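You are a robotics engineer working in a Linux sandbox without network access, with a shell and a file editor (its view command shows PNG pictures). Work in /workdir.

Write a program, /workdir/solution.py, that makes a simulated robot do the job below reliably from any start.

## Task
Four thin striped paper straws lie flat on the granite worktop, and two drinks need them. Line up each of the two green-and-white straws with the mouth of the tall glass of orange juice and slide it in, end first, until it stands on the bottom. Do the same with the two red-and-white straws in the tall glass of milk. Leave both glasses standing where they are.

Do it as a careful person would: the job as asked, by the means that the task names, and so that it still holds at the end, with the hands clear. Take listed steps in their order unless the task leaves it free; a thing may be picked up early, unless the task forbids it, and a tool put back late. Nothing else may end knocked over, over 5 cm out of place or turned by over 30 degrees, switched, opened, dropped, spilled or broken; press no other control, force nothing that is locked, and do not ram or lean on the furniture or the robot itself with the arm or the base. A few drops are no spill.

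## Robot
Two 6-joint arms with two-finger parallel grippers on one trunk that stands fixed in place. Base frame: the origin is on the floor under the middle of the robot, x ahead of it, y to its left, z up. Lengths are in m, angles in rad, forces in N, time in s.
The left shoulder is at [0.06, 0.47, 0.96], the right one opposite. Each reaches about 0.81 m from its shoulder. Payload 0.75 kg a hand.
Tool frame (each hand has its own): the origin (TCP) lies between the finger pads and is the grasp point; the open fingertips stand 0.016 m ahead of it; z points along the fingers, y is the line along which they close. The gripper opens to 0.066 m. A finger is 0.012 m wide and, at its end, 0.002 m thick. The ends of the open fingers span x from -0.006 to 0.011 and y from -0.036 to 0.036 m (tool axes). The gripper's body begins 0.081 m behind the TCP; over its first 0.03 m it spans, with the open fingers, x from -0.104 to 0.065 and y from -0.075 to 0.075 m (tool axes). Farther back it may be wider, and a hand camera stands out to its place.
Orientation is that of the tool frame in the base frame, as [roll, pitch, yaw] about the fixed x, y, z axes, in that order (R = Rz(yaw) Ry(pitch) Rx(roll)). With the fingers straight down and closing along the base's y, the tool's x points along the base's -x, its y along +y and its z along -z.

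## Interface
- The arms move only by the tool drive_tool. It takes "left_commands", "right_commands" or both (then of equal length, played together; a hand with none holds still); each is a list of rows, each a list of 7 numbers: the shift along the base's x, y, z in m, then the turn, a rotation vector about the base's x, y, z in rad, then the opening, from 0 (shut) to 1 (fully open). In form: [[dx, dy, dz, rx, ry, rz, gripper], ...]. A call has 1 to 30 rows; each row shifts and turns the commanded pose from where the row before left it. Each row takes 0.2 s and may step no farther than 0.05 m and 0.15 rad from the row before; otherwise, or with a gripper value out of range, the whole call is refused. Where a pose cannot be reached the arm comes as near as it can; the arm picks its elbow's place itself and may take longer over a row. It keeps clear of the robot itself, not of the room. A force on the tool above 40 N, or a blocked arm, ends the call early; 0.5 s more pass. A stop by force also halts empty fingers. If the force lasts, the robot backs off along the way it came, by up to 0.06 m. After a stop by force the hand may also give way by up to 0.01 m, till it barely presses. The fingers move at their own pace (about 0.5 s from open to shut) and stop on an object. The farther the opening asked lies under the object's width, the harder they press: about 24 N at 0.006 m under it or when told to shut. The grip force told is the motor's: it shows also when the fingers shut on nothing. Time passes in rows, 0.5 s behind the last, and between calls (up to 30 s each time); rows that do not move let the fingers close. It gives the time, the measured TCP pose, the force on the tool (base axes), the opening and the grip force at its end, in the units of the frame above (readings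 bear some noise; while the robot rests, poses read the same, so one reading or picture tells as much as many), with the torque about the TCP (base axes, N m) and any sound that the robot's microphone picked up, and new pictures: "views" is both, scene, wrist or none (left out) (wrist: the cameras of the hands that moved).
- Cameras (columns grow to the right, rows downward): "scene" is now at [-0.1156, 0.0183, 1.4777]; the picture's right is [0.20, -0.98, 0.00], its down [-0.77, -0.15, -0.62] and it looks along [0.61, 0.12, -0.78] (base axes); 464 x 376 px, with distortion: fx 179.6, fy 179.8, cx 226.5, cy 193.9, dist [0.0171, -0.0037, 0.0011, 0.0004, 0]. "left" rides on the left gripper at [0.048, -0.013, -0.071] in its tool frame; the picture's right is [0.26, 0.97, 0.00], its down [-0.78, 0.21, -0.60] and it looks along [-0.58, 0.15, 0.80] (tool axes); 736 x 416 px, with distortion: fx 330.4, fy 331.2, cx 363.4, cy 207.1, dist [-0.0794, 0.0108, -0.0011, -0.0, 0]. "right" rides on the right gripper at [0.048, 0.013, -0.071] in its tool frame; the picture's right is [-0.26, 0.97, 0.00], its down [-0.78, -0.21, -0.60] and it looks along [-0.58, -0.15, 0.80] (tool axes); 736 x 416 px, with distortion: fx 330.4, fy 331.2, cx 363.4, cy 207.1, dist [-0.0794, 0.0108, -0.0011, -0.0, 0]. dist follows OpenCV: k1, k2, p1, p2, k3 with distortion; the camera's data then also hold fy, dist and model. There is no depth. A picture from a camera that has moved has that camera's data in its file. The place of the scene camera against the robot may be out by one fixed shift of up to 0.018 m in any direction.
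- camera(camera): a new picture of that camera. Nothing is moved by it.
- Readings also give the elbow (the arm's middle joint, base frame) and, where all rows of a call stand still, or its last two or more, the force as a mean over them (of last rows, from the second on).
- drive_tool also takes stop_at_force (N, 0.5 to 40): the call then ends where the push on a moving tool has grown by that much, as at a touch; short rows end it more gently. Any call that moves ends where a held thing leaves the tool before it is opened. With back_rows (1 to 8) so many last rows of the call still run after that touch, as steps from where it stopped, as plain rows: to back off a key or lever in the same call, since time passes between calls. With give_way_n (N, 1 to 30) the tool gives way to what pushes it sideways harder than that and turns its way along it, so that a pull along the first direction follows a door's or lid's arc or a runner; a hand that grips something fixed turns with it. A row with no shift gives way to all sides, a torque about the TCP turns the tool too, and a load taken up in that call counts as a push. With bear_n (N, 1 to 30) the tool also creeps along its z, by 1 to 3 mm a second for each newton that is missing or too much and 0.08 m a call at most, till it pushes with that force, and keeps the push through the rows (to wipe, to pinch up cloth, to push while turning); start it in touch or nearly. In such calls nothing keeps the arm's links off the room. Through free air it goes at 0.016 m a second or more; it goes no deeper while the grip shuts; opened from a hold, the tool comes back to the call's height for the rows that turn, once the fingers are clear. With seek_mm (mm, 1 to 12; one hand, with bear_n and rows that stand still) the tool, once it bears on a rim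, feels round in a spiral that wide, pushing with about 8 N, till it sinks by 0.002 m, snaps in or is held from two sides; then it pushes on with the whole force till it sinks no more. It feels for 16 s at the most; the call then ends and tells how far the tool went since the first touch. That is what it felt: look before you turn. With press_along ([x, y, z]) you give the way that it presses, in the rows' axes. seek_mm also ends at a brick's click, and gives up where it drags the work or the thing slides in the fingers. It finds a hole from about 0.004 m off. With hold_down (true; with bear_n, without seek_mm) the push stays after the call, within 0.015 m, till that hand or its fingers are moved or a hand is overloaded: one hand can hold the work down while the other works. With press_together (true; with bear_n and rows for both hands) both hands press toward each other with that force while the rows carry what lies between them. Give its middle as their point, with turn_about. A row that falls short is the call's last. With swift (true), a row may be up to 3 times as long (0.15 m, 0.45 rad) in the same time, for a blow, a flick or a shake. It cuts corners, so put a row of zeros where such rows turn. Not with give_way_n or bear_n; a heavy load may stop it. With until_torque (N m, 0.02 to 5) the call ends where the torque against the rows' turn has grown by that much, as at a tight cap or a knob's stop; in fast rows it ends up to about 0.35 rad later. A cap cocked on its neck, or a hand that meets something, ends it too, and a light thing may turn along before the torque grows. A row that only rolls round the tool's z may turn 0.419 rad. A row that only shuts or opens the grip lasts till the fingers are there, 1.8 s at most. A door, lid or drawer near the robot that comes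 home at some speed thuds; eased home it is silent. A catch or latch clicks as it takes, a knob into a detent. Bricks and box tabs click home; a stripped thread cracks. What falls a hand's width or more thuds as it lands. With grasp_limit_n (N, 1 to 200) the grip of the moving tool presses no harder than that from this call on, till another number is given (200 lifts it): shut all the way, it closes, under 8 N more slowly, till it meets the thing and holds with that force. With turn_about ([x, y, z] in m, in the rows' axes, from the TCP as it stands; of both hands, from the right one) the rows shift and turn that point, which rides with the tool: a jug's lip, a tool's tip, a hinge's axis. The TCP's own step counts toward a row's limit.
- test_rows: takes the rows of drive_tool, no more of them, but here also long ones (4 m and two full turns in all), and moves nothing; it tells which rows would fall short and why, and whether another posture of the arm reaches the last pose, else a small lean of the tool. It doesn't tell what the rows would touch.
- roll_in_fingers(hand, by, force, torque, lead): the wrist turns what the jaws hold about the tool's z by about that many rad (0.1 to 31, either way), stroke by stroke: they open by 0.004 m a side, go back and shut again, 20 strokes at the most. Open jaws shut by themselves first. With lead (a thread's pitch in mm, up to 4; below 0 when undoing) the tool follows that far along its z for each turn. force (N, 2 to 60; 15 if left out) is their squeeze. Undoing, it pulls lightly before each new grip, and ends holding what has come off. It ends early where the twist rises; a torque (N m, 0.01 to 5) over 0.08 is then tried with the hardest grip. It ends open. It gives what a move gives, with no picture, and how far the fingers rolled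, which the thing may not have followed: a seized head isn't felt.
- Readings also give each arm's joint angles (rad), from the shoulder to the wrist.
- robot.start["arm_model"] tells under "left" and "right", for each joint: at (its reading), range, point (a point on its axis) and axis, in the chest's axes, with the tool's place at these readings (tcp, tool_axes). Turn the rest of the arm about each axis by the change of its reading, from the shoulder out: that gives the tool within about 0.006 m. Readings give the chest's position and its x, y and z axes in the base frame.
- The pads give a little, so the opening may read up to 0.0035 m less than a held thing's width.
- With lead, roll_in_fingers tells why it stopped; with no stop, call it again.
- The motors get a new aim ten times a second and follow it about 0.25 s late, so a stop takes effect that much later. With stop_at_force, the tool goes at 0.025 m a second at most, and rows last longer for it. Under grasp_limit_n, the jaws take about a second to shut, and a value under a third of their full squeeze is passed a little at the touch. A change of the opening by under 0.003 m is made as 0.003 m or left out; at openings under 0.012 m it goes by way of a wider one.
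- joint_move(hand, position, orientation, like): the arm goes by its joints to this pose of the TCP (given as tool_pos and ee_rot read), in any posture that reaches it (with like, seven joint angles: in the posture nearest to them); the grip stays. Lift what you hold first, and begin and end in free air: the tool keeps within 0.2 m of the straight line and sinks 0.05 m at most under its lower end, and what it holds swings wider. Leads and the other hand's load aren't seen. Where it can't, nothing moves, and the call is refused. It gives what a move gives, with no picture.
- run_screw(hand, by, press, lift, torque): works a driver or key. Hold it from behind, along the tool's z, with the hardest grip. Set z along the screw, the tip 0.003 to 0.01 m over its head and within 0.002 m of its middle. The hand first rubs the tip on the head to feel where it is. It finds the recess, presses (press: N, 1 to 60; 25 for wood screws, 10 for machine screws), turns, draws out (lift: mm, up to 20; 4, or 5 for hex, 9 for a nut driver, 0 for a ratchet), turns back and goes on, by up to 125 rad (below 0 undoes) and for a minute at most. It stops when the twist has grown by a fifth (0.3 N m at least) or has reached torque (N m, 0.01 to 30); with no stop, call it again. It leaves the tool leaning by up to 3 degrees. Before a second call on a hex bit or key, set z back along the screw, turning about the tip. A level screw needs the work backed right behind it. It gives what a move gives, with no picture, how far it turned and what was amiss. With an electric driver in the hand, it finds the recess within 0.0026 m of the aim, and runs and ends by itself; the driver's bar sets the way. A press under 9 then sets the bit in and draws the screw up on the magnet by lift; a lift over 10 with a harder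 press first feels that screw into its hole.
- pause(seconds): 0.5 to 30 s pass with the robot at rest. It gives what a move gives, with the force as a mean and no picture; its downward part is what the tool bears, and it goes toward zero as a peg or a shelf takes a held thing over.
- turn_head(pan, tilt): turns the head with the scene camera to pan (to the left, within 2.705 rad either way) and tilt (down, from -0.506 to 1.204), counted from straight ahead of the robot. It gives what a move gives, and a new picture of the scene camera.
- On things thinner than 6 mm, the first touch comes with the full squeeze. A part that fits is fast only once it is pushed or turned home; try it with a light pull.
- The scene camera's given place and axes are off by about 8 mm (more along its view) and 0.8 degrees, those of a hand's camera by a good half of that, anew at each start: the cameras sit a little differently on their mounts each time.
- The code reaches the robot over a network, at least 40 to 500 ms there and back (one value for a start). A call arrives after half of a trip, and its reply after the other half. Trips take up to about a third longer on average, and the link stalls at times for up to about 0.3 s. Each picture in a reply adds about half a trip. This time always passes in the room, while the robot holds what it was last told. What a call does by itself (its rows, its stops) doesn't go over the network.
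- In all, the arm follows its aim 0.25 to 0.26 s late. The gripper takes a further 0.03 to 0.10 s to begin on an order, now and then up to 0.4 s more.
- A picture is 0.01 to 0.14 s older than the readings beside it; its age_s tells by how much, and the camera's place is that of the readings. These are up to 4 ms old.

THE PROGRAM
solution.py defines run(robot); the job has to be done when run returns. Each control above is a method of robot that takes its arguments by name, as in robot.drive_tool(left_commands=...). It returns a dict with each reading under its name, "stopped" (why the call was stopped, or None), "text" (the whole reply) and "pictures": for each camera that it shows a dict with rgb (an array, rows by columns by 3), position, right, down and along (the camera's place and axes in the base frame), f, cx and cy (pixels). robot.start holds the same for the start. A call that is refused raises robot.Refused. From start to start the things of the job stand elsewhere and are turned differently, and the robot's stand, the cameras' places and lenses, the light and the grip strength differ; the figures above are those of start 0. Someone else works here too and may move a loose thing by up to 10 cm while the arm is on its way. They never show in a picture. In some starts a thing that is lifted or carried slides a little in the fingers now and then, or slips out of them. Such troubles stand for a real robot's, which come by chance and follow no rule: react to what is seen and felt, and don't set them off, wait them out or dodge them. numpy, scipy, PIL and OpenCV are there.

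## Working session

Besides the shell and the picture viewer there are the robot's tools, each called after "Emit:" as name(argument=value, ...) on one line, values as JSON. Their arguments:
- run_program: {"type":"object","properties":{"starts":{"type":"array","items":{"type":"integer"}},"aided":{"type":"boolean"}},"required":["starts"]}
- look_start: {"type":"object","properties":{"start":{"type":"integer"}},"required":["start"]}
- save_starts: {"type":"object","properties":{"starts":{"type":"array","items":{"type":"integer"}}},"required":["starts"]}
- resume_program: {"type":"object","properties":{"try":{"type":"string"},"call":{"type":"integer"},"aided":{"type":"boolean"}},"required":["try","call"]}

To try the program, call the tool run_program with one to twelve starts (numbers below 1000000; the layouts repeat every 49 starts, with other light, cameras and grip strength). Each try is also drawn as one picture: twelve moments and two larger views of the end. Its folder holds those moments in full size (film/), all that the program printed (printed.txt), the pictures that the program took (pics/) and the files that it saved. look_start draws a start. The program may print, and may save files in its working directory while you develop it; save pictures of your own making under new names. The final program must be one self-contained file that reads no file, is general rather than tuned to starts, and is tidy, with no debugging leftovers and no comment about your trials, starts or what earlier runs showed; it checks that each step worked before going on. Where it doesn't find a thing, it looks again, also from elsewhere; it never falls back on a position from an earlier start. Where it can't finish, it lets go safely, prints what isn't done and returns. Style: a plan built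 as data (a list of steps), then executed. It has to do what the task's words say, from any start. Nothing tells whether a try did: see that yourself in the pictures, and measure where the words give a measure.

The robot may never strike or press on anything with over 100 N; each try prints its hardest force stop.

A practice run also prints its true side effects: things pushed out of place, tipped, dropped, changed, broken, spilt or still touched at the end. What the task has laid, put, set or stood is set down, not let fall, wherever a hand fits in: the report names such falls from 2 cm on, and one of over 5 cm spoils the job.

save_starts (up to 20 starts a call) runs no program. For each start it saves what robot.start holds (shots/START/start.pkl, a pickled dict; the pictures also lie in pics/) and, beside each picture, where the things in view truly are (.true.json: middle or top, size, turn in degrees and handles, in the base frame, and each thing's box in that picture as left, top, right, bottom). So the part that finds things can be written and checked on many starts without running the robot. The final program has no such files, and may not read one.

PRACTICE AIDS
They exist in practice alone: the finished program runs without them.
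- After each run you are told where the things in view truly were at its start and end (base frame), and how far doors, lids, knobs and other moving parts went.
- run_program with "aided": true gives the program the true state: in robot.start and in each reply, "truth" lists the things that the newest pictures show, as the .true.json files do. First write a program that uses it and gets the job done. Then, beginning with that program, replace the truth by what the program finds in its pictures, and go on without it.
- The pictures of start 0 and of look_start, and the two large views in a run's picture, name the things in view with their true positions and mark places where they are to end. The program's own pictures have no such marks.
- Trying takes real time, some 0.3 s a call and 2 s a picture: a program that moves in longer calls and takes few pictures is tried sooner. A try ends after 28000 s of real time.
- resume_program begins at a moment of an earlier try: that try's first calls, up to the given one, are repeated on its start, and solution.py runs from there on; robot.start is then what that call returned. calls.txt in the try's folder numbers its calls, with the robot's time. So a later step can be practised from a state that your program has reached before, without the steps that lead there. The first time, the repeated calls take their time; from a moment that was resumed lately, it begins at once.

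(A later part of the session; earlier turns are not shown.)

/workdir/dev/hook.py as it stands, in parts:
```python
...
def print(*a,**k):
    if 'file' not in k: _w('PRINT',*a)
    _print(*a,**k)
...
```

View /workdir/runs/011_start18/film.png

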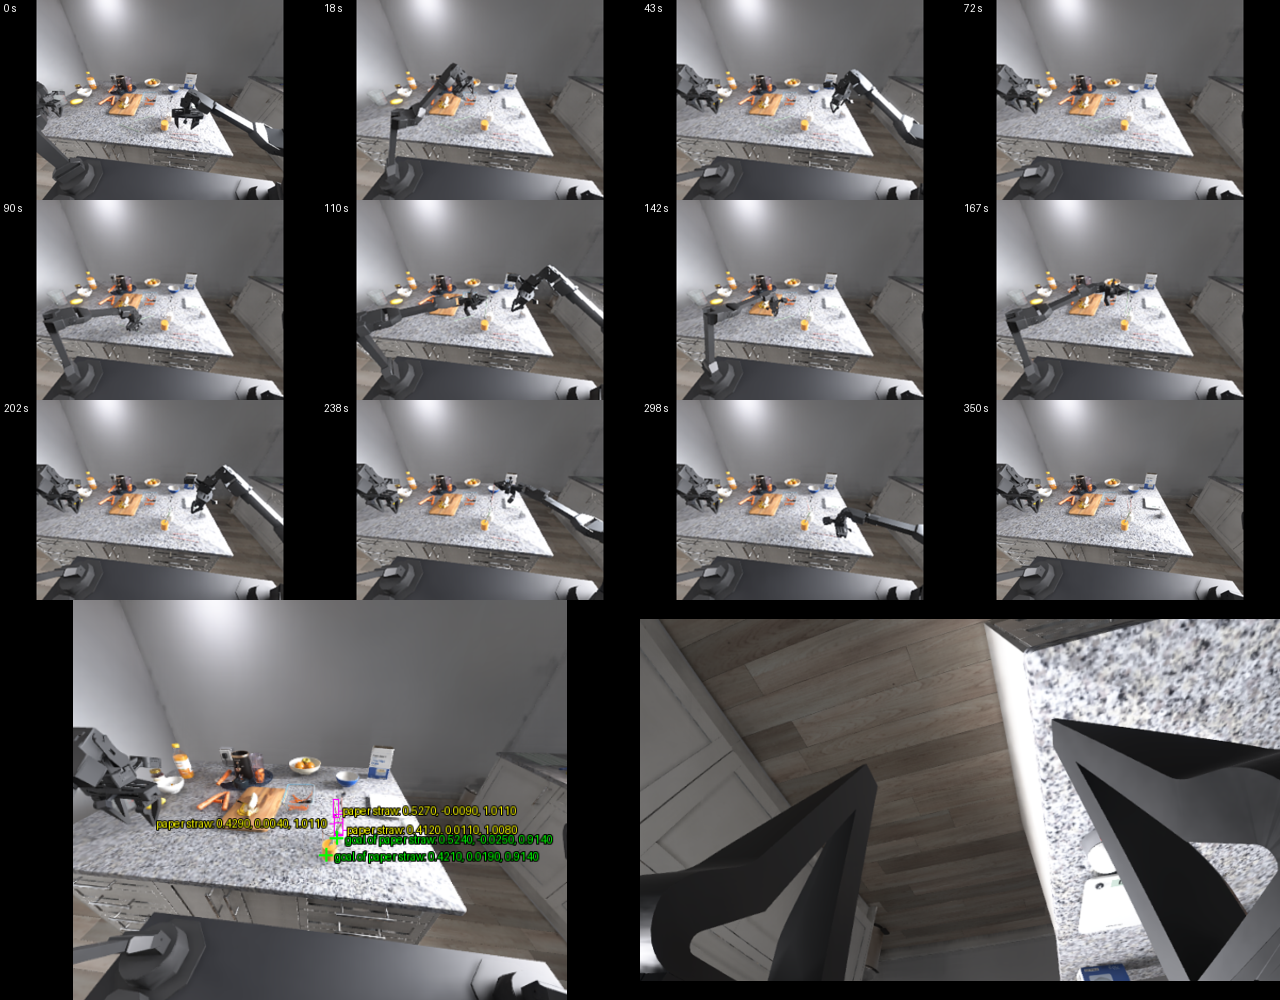

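```bash
cd /workdir; tail -9 /tmp/plan.txt | cut -c1-200; cat > dev/grip.py <<'EOF'
import pickle,sys,numpy as np
for d in sys.argv[1:]:
    EV,_=pickle.load(open(d+'/log.pkl','rb'));print(d);last={}
    for i,(n,kw,r) in enumerate(EV):
        if n!='drive_tool': continue
        h=[k for k in kw if k.endswith('commands')][0].split('_')[0];g=kw[h+'_commands'][-1][-1]
        if g==0 and last.get(h)!=0: print('\n ',i,h,np.round(r[h+'_tool_pos'][:2],2),end=': ')
        if g==0: print('%.1f/%.0f'%(r[h+'_opening']*1e3,r[h+'_grasp_force']),end=' ')
        last[h]=g
    print()
EOF
python dev/grip.py runs/011*; for s in 0 5 18; do echo $s; grep -E -B3 "touch at" runs/011_start$s/dev.txt | grep -E "#|touch" | cut -c1-110; grep REPLY runs/011_start$s/dev.txt; done
```

```text
32 | l g0.0 p  0 r -0 i0.1 v1.0,0.33 | l g0.5 p  0 r -8 i3.7 v1.0,0.35 | r g0.0 p  0 r -0 i0.1 v1.0,0.33 | r g0.0 p  0 r -0 i3.8 v1.0,0.34 9s
33 | l g0.0 p  0 r -0 i0.1 v1.0,0.32 | l g0.0 p  0 r -0 i3.7 v1.0,0.34 | l g0.0 p  0 r -0 i0.2 v1.0,0.33 | r g0.0 p  0 r -0 i3.9 v1.0,0.33 10s
34 | l g0.0 p  0 r -0 i0.1 v1.0,0.33 | l g0.0 p  0 r -0 i3.7 v1.0,0.33 | r g0.0 p  0 r -0 i0.1 v1.0,0.33 | r g0.0 p  0 r -0 i3.7 v1.0,0.33 9s
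35 | l g0.0 p  0 r -0 i0.1 v1.0,0.33 | l g1.5 p 20 r -8 i3.7 v1.0,0.33 | l g0.0 p  0 r -0 i0.2 v1.0,0.34 | r g0.0 p  0 r -0 i3.8 v1.0,0.33 10s
36 | l g0.0 p  0 r -0 i0.1 v1.0,0.33 | l g0.0 p  0 r -0 i3.7 v1.0,0.33 | r g0.0 p  0 r -0 i0.1 v1.0,0.33 | r g0.0 p  0 r -0 i3.7 v1.0,0.33 10s
37 | l g0.0 p  0 r -0 i0.1 v1.0,0.35 | l g0.4 p 10 r -0 i3.7 v1.0,0.34 | r g0.0 p  0 r -0 i0.1 v1.0,0.33 | r g0.1 p  0 r -0 i3.6 v1.0,0.33 8s
38 | l g0.0 p  0 r -0 i0.1 v1.0,0.33 | l g0.0 p  0 r -0 i3.7 v1.0,0.35 | r g0.0 p  0 r -0 i0.1 v1.0,0.33 | r g0.0 p  0 r -0 i3.7 v1.0,0.33 9s
39 | l g0.0 p  0 r -0 i0.3 v1.0,0.33 | l g0.0 p  0 r -0 i4.5 v1.0,0.33 | r g0.0 p  0 r -0 i0.1 v1.0,0.33 | r g0.0 p  0 r -0 i3.7 v1.0,0.33 10s
40 | l g0.0 p  0 r -0 i0.1 v1.0,0.33 | l g0.0 p  0 r -0 i3.8 v1.0,0.33 | r g0.0 p  0 r -0 i0.1 v1.0,0.33 | r g0.0 p  0 r -0 i3.7 v1.0,0.32 10s
runs/011_start0

  38 left [0.41 0.34]: 4.0/8 4.0/8 4.0/8 4.0/8 4.0/8 4.0/8 4.0/8 4.0/8 4.0/8 4.0/8 4.0/7 4.0/8 4.0/8 4.0/8 4.0/8 4.0/8 4.0/8 4.0/8 4.0/8 4.0/8 4.0/9 
  84 left [0.55 0.33]: 4.9/8 4.9/8 4.9/7 4.9/8 4.9/8 4.9/7 4.9/8 4.9/7 4.9/7 4.9/8 4.9/8 4.9/8 4.9/8 4.9/8 4.9/8 4.9/8 4.9/7 4.9/8 4.9/7 4.9/8 4.7/8 4.9/8 
  127 right [ 0.53 -0.26]: 4.3/8 4.3/8 4.3/8 4.3/8 4.3/8 4.3/8 4.3/8 4.3/8 4.3/8 4.3/8 4.3/8 4.3/8 4.3/8 4.3/8 4.3/8 4.3/8 4.3/8 4.3/8 4.3/9 4.6/8 
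  167 right [ 0.33 -0.13]: 4.1/8 4.1/9 4.1/8 4.1/8 4.1/8 4.1/8 4.1/8 4.1/8 4.1/8 4.1/7 4.1/8 4.1/8 4.1/8 4.1/8 4.1/8 4.1/8 4.1/8 4.1/8 4.1/8 4.4/8 
runs/011_start18

  38 left [0.37 0.24]: 3.9/7 3.9/8 4.2/8 4.2/8 4.2/8 4.2/8 4.2/8 4.2/8 4.2/8 4.2/8 4.2/8 4.2/8 4.2/7 4.2/8 4.2/8 4.2/8 4.2/8 
  77 left [0.49 0.27]: 4.2/12 4.2/12 4.2/12 4.2/12 4.2/11 4.2/11 4.2/12 4.2/11 4.2/12 4.2/12 4.2/12 4.2/12 4.2/12 4.2/12 4.2/11 4.2/11 4.2/12 4.2/11 4.2/12 
  117 right [ 0.39 -0.21]: 4.2/8 4.2/8 4.2/8 4.2/8 4.2/8 4.2/8 4.2/7 4.2/8 4.2/8 4.2/8 4.2/7 4.2/8 4.2/8 4.2/8 4.2/8 4.2/8 4.2/8 4.2/8 4.2/8 
  157 right [ 0.33 -0.2 ]: 5.3/5 2.8/8 2.8/8 2.8/8 2.8/8 2.8/8 2.8/8 2.8/8 2.8/8 2.8/8 2.8/8 2.8/8 2.8/8 2.8/9 2.8/8 2.8/8 2.8/9 2.8/8 2.8/9 2.8/8 
runs/011_start5

  40 left [0.51 0.22]: 4.8/6 4.8/7 4.8/6 4.8/7 4.8/7 4.8/6 4.8/7 4.8/6 4.8/7 4.8/7 4.8/6 4.8/6 4.8/7 4.8/7 4.8/7 4.8/6 4.8/6 4.8/7 4.8/7 4.8/6 5.1/7 
  82 left [0.31 0.24]: 4.1/8 4.1/8 4.1/7 4.1/8 4.4/8 4.4/8 4.4/8 4.4/8 4.4/8 4.4/8 4.4/8 4.4/8 4.4/8 4.4/8 4.4/8 4.4/8 4.4/8 4.4/8 4.4/8 4.4/8 4.4/9 
  124 right [ 0.27 -0.15]: 4.8/7 4.8/8 4.8/8 4.8/8 4.8/8 4.8/8 4.8/8 4.8/8 4.8/8 4.8/8 4.8/8 4.8/8 4.8/8 4.8/7 4.8/8 4.8/8 4.8/8 4.8/8 4.8/8 4.8/8 4.8/8 
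  167 right [ 0.32 -0.06]: 3.1/8 3.1/8 3.1/7 3.1/8 3.1/8 3.1/8 3.1/8 3.1/8 3.1/8 3.1/8 3.1/8 3.1/8 3.1/8 3.1/8 3.1/8 3.1/8 3.1/8 3.1/8 3.1/8 3.1/8 3.1/8 3.1/8 3.1/8 
0
  77.8    #36 l p [0.4139 0.3401 0.9136] lag [-1.4  0.8  8.8] [-1.   0.1 -0.1] op 0.0275  q [-0.39  0.25  1.75
  78.7    #37 l p [0.4138 0.3401 0.9137] lag [-1.5  0.8  4.8] [-1.   0.1 -0.1] op 0.0275  q [-0.39  0.25  1.75
  78.7   touch at -0.001855227698604911
 112.3    #61 l p [0.6053 0.1978 1.0925] lag [-0.8 -0.8  5.7] [0.2 1.2 0.7] op 0.004 foot [0.6064 0.1973 0.908
 113.2    #62 l p [0.6055 0.1983 1.0925] lag [-0.6 -0.3  1.3] [0.1 1.1 0.9] op 0.004 foot [0.6069 0.1977 0.908
 113.2   touch at -0.005855701407390557
 150.6    #82 l p [0.5518 0.3271 0.9179] lag [-1.1 -0.4  9.5] [-0.7  0.9 -0.7] op 0.0254  q [-0.31  0.42  1.48
 151.5    #83 l p [0.551  0.3271 0.9179] lag [-1.9 -0.5  4. ] [-0.7  1.2 -0.7] op 0.0244  q [-0.31  0.42  1.48
 151.5   touch at 0.0023192687066875273
 188.7    #108 l p [0.6016 0.2154 1.09  ] lag [0.3 2.3 8.2] [0.5 0.5 1.2] op 0.0047 foot [0.609  0.2144 0.9139
 189.6    #109 l p [0.601  0.2145 1.0894] lag [-0.3  1.4  0.4] [0.4 1.  0.9] op 0.0049 foot [0.6068 0.2131 0.9
 189.6   touch at -0.00010262133011162966
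 216.4    #125 r p [ 0.5345 -0.2577  0.9157] lag [-0.  -0.2 11.7] [ 1.3 -0.3  0.3] op 0.027  q [0.42 0.62 1.13
 217.3    #126 r p [ 0.5341 -0.2579  0.9158] lag [-0.4 -0.4  5.7] [ 1.3 -0.2  0.2] op 0.0269  q [0.42 0.62 1.1
 217.3   touch at -0.000340640696295913
 249.7    #149 r p [ 0.4415 -0.0384  1.0907] lag [-0.2 -0.3 11.7] [-0.4  0.1 -1. ] op 0.0043 foot [ 0.4452 -0.
 250.6    #150 r p [ 0.4412 -0.0385  1.0895] lag [-0.5 -0.4  4. ] [-0.7  0.6 -0.9] op 0.0046 foot [ 0.4435 -0.
 250.6   touch at 0.0005840562443182318
 278.4    #165 r p [ 0.3331 -0.1217  0.9182] lag [-0.2 -0.7 13. ] [0.5 0.8 0.6] op 0.0257  q [ 0.96  0.32  1.6
 279.3    #166 r p [ 0.3331 -0.1219  0.9182] lag [-0.2 -0.8  7.8] [0.8 1.  0.6] op 0.0256  q [ 0.96  0.32  1.6
 279.3   touch at 0.0022971070662258786
 311.5    #189 r p [ 0.4444 -0.0489  1.0939] lag [ 1.5 -1.6 11.7] [-0.2  0.1 -1. ] op 0.0041 foot [ 0.4588 -0.
 312.4    #190 r p [ 0.4448 -0.049   1.0924] lag [ 1.9 -1.7  3.5] [-0.5  0.7 -1.2] op 0.0044 foot [ 0.4574 -0.
 312.4   touch at -0.003558482915548389
5
  76.6    #38 l p [0.5031 0.2275 0.9141] lag [-2.4  1.8  3.3] [ 0.6 -0.4 -0. ] op 0.0272  q [-0.5   0.57  1.21
  77.5    #39 l p [0.501  0.2285 0.9144] lag [-4.4  2.8 -3.8] [1.1 0.1 0. ] op 0.0272  q [-0.5   0.57  1.21  0
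  77.5   touch at -0.0019345260895379246
 107.0    #63 l p [0.6237 0.1472 1.0836] lag [-0.7  1.3  6.4] [0.8 0.1 1.1] op 0.0048 foot [0.6268 0.1452 0.91
 107.8    #64 l p [0.6229 0.1467 1.0823] lag [-1.5  0.9  0.3] [0.9 0.7 0.8] op 0.0051 foot [0.6241 0.1448 0.91
 107.8   touch at -0.002660233042028448
 132.9    #80 l p [0.3084 0.2494 0.9144] lag [-0.9  2.5 10.7] [-0.3 -0.7  0.1] op 0.0255  q [-0.73  0.03  2.04
 134.2    #81 l p [0.3082 0.2491 0.9146] lag [-1.1  2.2  5. ] [-0.3 -0.7  0.1] op 0.0255  q [-0.73  0.03  2.04
 134.2   touch at -0.0016079385008832547
 166.5    #105 l p [0.6261 0.1542 1.0886] lag [-2.1  0.1  7.8] [0.4 0.2 0.6] op 0.0044 foot [0.6341 0.154  0.9
 167.4    #106 l p [0.626  0.1544 1.0886] lag [-2.2  0.3  1.1] [0.  0.8 0.8] op 0.0044 foot [0.6322 0.1532 0.9
 167.4   touch at 0.000812358666334001
 192.5    #122 r p [ 0.2682 -0.1493  0.9154] lag [-2.1 -2.  15.6] [ 1.4 -0.4 -0.4] op 0.0269  q [ 1.    0.18  
 193.3    #123 r p [ 0.268  -0.1494  0.9154] lag [-2.3 -2.1  8.2] [ 1.4 -0.3 -0.4] op 0.0269  q [ 1.    0.18  
 193.3   touch at -0.0005891973921466898
 225.4    #147 r p [ 0.5766 -0.0503  1.0869] lag [-0.6 -3.2  9.6] [-0.4  0.4 -1.5] op 0.0048 foot [ 0.5775 -0.
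 226.2    #148 r p [ 0.5757 -0.0492  1.0871] lag [-1.5 -2.1  2.5] [-0.6  0.9 -1.2] op 0.0048 foot [ 0.5753 -0.
 226.2   touch at -0.0014353689509485346
 255.6    #165 r p [ 0.317  -0.056   0.9158] lag [-4.8 -0.2 12.3] [1.  0.6 0.7] op 0.0269  q [1.01 0.51 1.32 0
 256.4    #166 r p [ 0.317  -0.0562  0.9159] lag [-4.8 -0.4  5.5] [1.  0.6 0.4] op 0.0272  q [1.01 0.51 1.32 0
 256.4   touch at -0.00019628297014750995
 290.9    #192 r p [ 0.5687 -0.052   1.0959] lag [-2.3  0.2  6.1] [-0.2  1.  -1. ] op 0.0031 foot [ 0.5658 -0.
 291.7    #193 r p [ 0.5687 -0.053   1.0925] lag [-2.3 -0.9 -2.2] [-0.9  1.4 -1.2] op 0.0031 foot [ 0.5643 -0.
 291.7   touch at 0.00032643461950510044
18
  85.7    #36 l p [0.3727 0.2334 0.9158] lag [ 2.2  0.5 10.5] [ 1.1  0.4 -0.2] op 0.0277  q [-0.65  0.2   1.81
  86.8    #37 l p [0.3719 0.2337 0.9157] lag [1.4 0.8 4. ] [ 1.2  0.5 -0.1] op 0.0269  q [-0.65  0.2   1.81  0
  86.8   touch at -0.00020282243493874308
 119.2    #57 l p [0.4154 0.0209 1.0889] lag [-0.9 -0.9  8.4] [ 0.8  0.6 -1. ] op 0.0042 foot [0.4159 0.0219 0
 120.3    #58 l p [0.4147 0.0204 1.0891] lag [-1.6 -1.4  2.7] [ 0.4  0.9 -1.1] op 0.0042 foot [0.4142 0.0204 0
 120.3   touch at -0.0008070625247282859
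 151.9    #75 l p [0.4864 0.2688 0.9143] lag [ 0.8 -0.2  7.8] [ 0.1 -1.   0.1] op 0.0274  q [-0.44  0.45  1.43
 153.0    #76 l p [0.4861 0.2687 0.9144] lag [ 0.5 -0.3  1. ] [ 0.1 -1.   0.1] op 0.0272  q [-0.44  0.45  1.43
 153.0   touch at -0.0016523361390854419
 188.7    #98 l p [0.4165 0.0354 1.0887] lag [ 1.4 -1.1  5.1] [ 1.1  0.5 -0.7] op 0.0042 foot [0.427  0.0338 0
 189.8    #99 l p [0.4165 0.0354 1.0888] lag [ 1.4 -1.1 -0.4] [ 0.9  1.1 -0.6] op 0.0042 foot [0.4251 0.0335 0
 189.8   touch at -0.0011599287380155143
 219.3    #115 r p [ 0.3843 -0.2187  0.9161] lag [ 0.3 -0.1 10.8] [ 0.2  1.5 -0.3] op 0.0255  q [ 0.66  0.26  
 220.4    #116 r p [ 0.3842 -0.2187  0.9162] lag [ 0.2 -0.1  6.7] [ 0.2  1.5 -0.3] op 0.0255  q [ 0.66  0.25  
 220.4   touch at 0.00013964139492872452
 258.3    #138 r p [ 0.5186 -0.0328  1.0898] lag [ 0.5 -1.   7.2] [-1.   0.1 -1.2] op 0.0042 foot [ 0.5213 -0.
 259.4    #139 r p [ 0.5186 -0.0328  1.0898] lag [ 0.5 -1.   1. ] [-0.7  1.  -1.4] op 0.0042 foot [ 0.5184 -0.
 259.4   touch at 0.0018511697068956945
 290.5    #155 r p [ 0.327  -0.2049  0.9155] lag [ 1.3 -1.8 15.3] [0.9 1.  0.1] op 0.0266  q [ 0.78  0.15  1.8
 291.8    #156 r p [ 0.3265 -0.2049  0.9156] lag [ 0.8 -1.8  8.8] [0.8 1.  0.1] op 0.0272  q [ 0.78  0.15  1.8
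 291.8   touch at -0.0005391711459435955
 331.2    #179 r p [ 0.5147 -0.041   1.0872] lag [-0.4  0.6  9. ] [-1.   0.2 -1.4] op 0.0028 foot [ 0.5021 -0.
 332.4    #180 r p [ 0.5145 -0.0412  1.087 ] lag [-0.6  0.4  4.2] [-0.8  0.7 -1.4] op 0.0028 foot [ 0.5002 -0.
 332.4   touch at 0.0020993684050427674
```

```bash
cd /workdir; ls; cat build.sh; cat src/a_geometry.py src/b_arm.py
```

```text
__pycache__
build.sh
dev
dump.py
lay.py
mont.py
pics
runs
shots
solution.py
src
start0
#!/bin/sh
cd /workdir; cat src/*.py > solution.py; [ "$1" = final ] || cat dev/hook.py >> solution.py; python -m py_compile solution.py && wc -l solution.py
"""Stand the green straws in the orange juice and the red straws in the milk.

The hand cameras first map the worktop; the grain of the granite ties their
pictures together and shows how far each joint reads off.  Each straw is then
pinched near one end, measured in the fingers, lined up with the mouth of its
glass, slid down until it meets the bottom, and let go.
"""
import itertools
from dataclasses import dataclass

import cv2
import numpy as np
from scipy.spatial.transform import Rotation

# Sizes of the things (m).  Heights are over the floor.
TOP = 0.900
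STRAW_LENGTH, STRAW_RADIUS, STRIPE_PITCH = 0.197, 0.003, 0.00888
GLASS_RADIUS, RIM_RADIUS, BORE_RADIUS = 0.033, 0.031, 0.029
BOTTOM, LEVEL, RIM = TOP + 0.014, TOP + 0.060, TOP + 0.150
CLUTTER_HEIGHT = 0.07
DRINKS = {"green": "juice", "red": "milk"}

UP = np.array([0.0, 0.0, 1.0])
DOWN = np.diag([-1.0, 1.0, -1.0])


class Trouble(Exception):
    """A step did not work out; the text says how."""


# ---------------------------------------------------------------- geometry

def unit(v):
    return v / np.maximum(np.linalg.norm(v, axis=-1, keepdims=True), 1e-12)


def turn(vector):
    """Rotation matrices for rotation vectors."""
    vector = np.asarray(vector, float)
    return Rotation.from_rotvec(vector.reshape(-1, 3)).as_matrix().reshape(vector.shape + (3,))


def turn_between(start, end):
    """Rotation vector that takes the axes `start` to the axes `end`."""
    return Rotation.from_matrix(end @ np.swapaxes(start, -1, -2)).as_rotvec()


def about(axis, angle):
    """Rotation matrices about the x (0), y (1) or z (2) axis."""
    angle = np.asarray(angle, float)
    i, j = (axis + 1) % 3, (axis + 2) % 3
    matrix = np.zeros(angle.shape + (3, 3))
    matrix[..., axis, axis] = 1
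    matrix[..., i, i] = matrix[..., j, j] = np.cos(angle)
    matrix[..., j, i] = np.sin(angle)
    matrix[..., i, j] = -np.sin(angle)
    return matrix


def heading(angle):
    """Level unit vectors."""
    return np.stack([np.cos(angle), np.sin(angle), np.zeros_like(angle)], -1)


def along(ends, count):
    """Evenly spaced points from ends[0] to ends[1]."""
    return np.linspace(ends[0], ends[1], count)


def distance_to_segment(points, ends):
    span = ends[1] - ends[0]
    share = np.clip((points - ends[0]) @ span / (span @ span), 0, 1)
    return np.linalg.norm(points - ends[0] - share[..., None] * span, axis=-1)


# ---------------------------------------------------------------- the arms' build

SIDE = {"left": 1, "right": -1}
SHOULDER = {hand: np.array([0.06, 0.47 * side, 0.96]) for hand, side in SIDE.items()}
UPPER_ARM, FOREARM, HAND_LENGTH = np.array([0.0595, 0.0, 0.3]), 0.3, 0.2
FULL_OPENING, FINGERTIP = 0.066, 0.016
GRIP = np.array([0.002, 0.0, FINGERTIP - STRAW_RADIUS])  # a pinched straw passes through here
# Joint ranges, kept off the stops, the stretched elbow and the straight wrist.
JOINT_LOW = np.array([-2.9, -1.7, 0.42, -2.9, 0.30, -2.9])
JOINT_HIGH = np.array([2.9, 1.17, 2.9, 2.9, 2.13, 2.9])


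def forward(hand, joints):
    """TCP position, tool axes, elbow and wrist for joint angles (..., 6)."""
    q = np.moveaxis(np.asarray(joints, float), -1, 0)
    axes = about(2, q[0]) @ about(1, q[1])
    elbow = SHOULDER[hand] + axes @ UPPER_ARM
    axes = axes @ about(1, q[2])
    wrist = elbow + FOREARM * axes[..., 2]
    axes = axes @ about(2, q[3]) @ about(1, q[4]) @ about(2, q[5])
    return wrist + HAND_LENGTH * axes[..., 2], axes, elbow, wrist


def inverse(hand, position, axes):
    """Joint angles (elbow up, wrist bent forward) for tool poses."""
    x, y, z = np.moveaxis(position - HAND_LENGTH * axes[..., 2] - SHOULDER[hand], -1, 0)
    upper, crank = np.linalg.norm(UPPER_ARM), np.arctan2(UPPER_ARM[0], UPPER_ARM[2])
    cosine = (x * x + y * y + z * z - upper ** 2 - FOREARM ** 2) / (2 * upper * FOREARM)
    bend = np.arccos(np.clip(cosine, -1, 1))
    swing = np.arctan2(y, x)
    lift = np.arctan2(np.hypot(x, y), z) - crank - np.arctan2(
        FOREARM * np.sin(bend), upper + FOREARM * np.cos(bend))
    rest = np.swapaxes(about(2, swing) @ about(1, lift + bend + crank), -1, -2) @ axes
    return np.stack([swing, lift, bend + crank, np.arctan2(rest[..., 1, 2], rest[..., 0, 2]),
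                     np.arccos(np.clip(rest[..., 2, 2], -1, 1)),
                     np.arctan2(rest[..., 2, 1], -rest[..., 2, 0])], -1)


def within_range(joints):
    return np.all((joints > JOINT_LOW) & (joints < JOINT_HIGH), axis=-1)


def hand_balls(opening):
    """Balls (x, y, z, radius in the tool frame) that enclose fingers, gripper and cameras."""
    balls = [(0.052, 0, -0.082, 0.026), (-0.085, 0, -0.11, 0.036), (-0.045, 0, -0.12, 0.03),
             (0, 0, -0.14, 0.04), (0, 0, -0.18, 0.04), (0, 0, -0.21, 0.04)]
    finger = [(0.002, 0.001, 0.009, 0.008), (0.002, 0.005, -0.008, 0.013), (0, 0.009, -0.028, 0.02),
              (-0.012, 0.013, -0.052, 0.02), (0.012, 0.013, -0.052, 0.02),
              (-0.015, 0.016, -0.072, 0.022), (0.015, 0.016, -0.072, 0.022)]
    for side in (-1, 1):
        balls += [(x, side * (opening / 2 + y), z, radius) for x, y, z, radius in finger]
        balls += [(x, side * y, -0.098, 0.024) for x in (-0.015, 0.015) for y in (0.02, 0.055)]
    return np.array(balls)


def behind_finger(eye, rays, opening):
    """Which rays from the hand's camera (both in the tool frame) meet a finger."""
    hidden = np.zeros(rays.shape[:-1], bool)
    for depth in np.arange(0.01, 0.125, 0.003):
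        x, y, z = np.moveaxis(eye + depth * rays, -1, 0)
        back, out = FINGERTIP + 0.002 - z, np.abs(y) - opening / 2
        hidden |= ((back > 0) & (np.abs(x - 0.002) < 0.009 + 0.27 * back)
                   & (out > 0.05 * back - 0.002) & (out < 0.006 + 0.4 * back))
    return hidden


class Arm:
    """One arm with its camera, and what is known of the errors of their readings."""

    # Spread of the errors: six joint zeros, camera shift and turn, shoulder shift.
    ERROR_SPREAD = np.array([0.02, 0.02, 0.02, 0.05, 0.05, 0.07] + [0.004] * 3 + [0.008] * 3
                            + [0.002] * 3)

    def __init__(self, hand, start):
        self.hand = hand
        self.errors = np.zeros(15)
        self.update(start)
        self.sent = self.read
        self.asked_opening = self.opening
        position, axes = self.read
        eye, eye_axes = camera_pose(start["pictures"][hand])
        self.mount = (eye - position) @ axes, axes.T @ eye_axes
        self.lens = Lens(start["pictures"][hand])
        self.load = None

    def update(self, reply):
        self.read = (np.array(reply[self.hand + "_tool_pos"], float),
                     Rotation.from_euler("xyz", reply[self.hand + "_ee_rot"]).as_matrix())
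        self.opening = reply[self.hand + "_opening"]

    @property
    def joints(self):
        """True joint angles now."""
        return inverse(self.hand, *self.read) + self.errors[:6]

    def pose(self, joints=None):
        """True tool pose, now or at these true joint angles."""
        position, axes, _, _ = forward(self.hand, self.joints if joints is None else joints)
        return position + self.errors[12:], axes

    def solve(self, position, axes):
        """True joint angles for true tool poses."""
        return inverse(self.hand, position - self.errors[12:], axes)

    def reaches(self, joints):
        return within_range(joints - self.errors[:6])

    def true_mount(self, errors=None):
        errors = self.errors if errors is None else errors
        return self.mount[0] + errors[6:9], turn(errors[9:12]) @ self.mount[1]

    def camera(self, read_joints, errors=None):
        """True camera pose at these joint readings."""
        errors = self.errors if errors is None else errors
        position, axes, _, _ = forward(self.hand, read_joints + errors[:6])
        eye, eye_axes = self.true_mount(errors)
        return position + axes @ eye + errors[12:], axes @ eye_axes

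    def finger_mask(self, opening):
        """Which of the lens's coarse rays the fingers hide."""
        eye, eye_axes = self.true_mount()
        return behind_finger(eye, self.lens.rays @ eye_axes.T, opening)

    def balls(self, joints, opening):
        """Centres and radii of balls that enclose the hand and the arm."""
        position, axes, elbow, wrist = forward(self.hand, joints)
        hand = hand_balls(opening)
        centres = position[..., None, :] + hand[:, :3] @ np.swapaxes(axes, -1, -2)
        links = [elbow + share * (wrist - elbow) for share in np.arange(0, 1, 0.15)]
        links += [elbow + share * (SHOULDER[self.hand] - elbow) for share in (0.2, 0.4)]
        return (np.concatenate([centres, np.stack(links, -2)], -2) + self.errors[12:],
                np.r_[hand[:, 3], [0.045] * len(links)])
```

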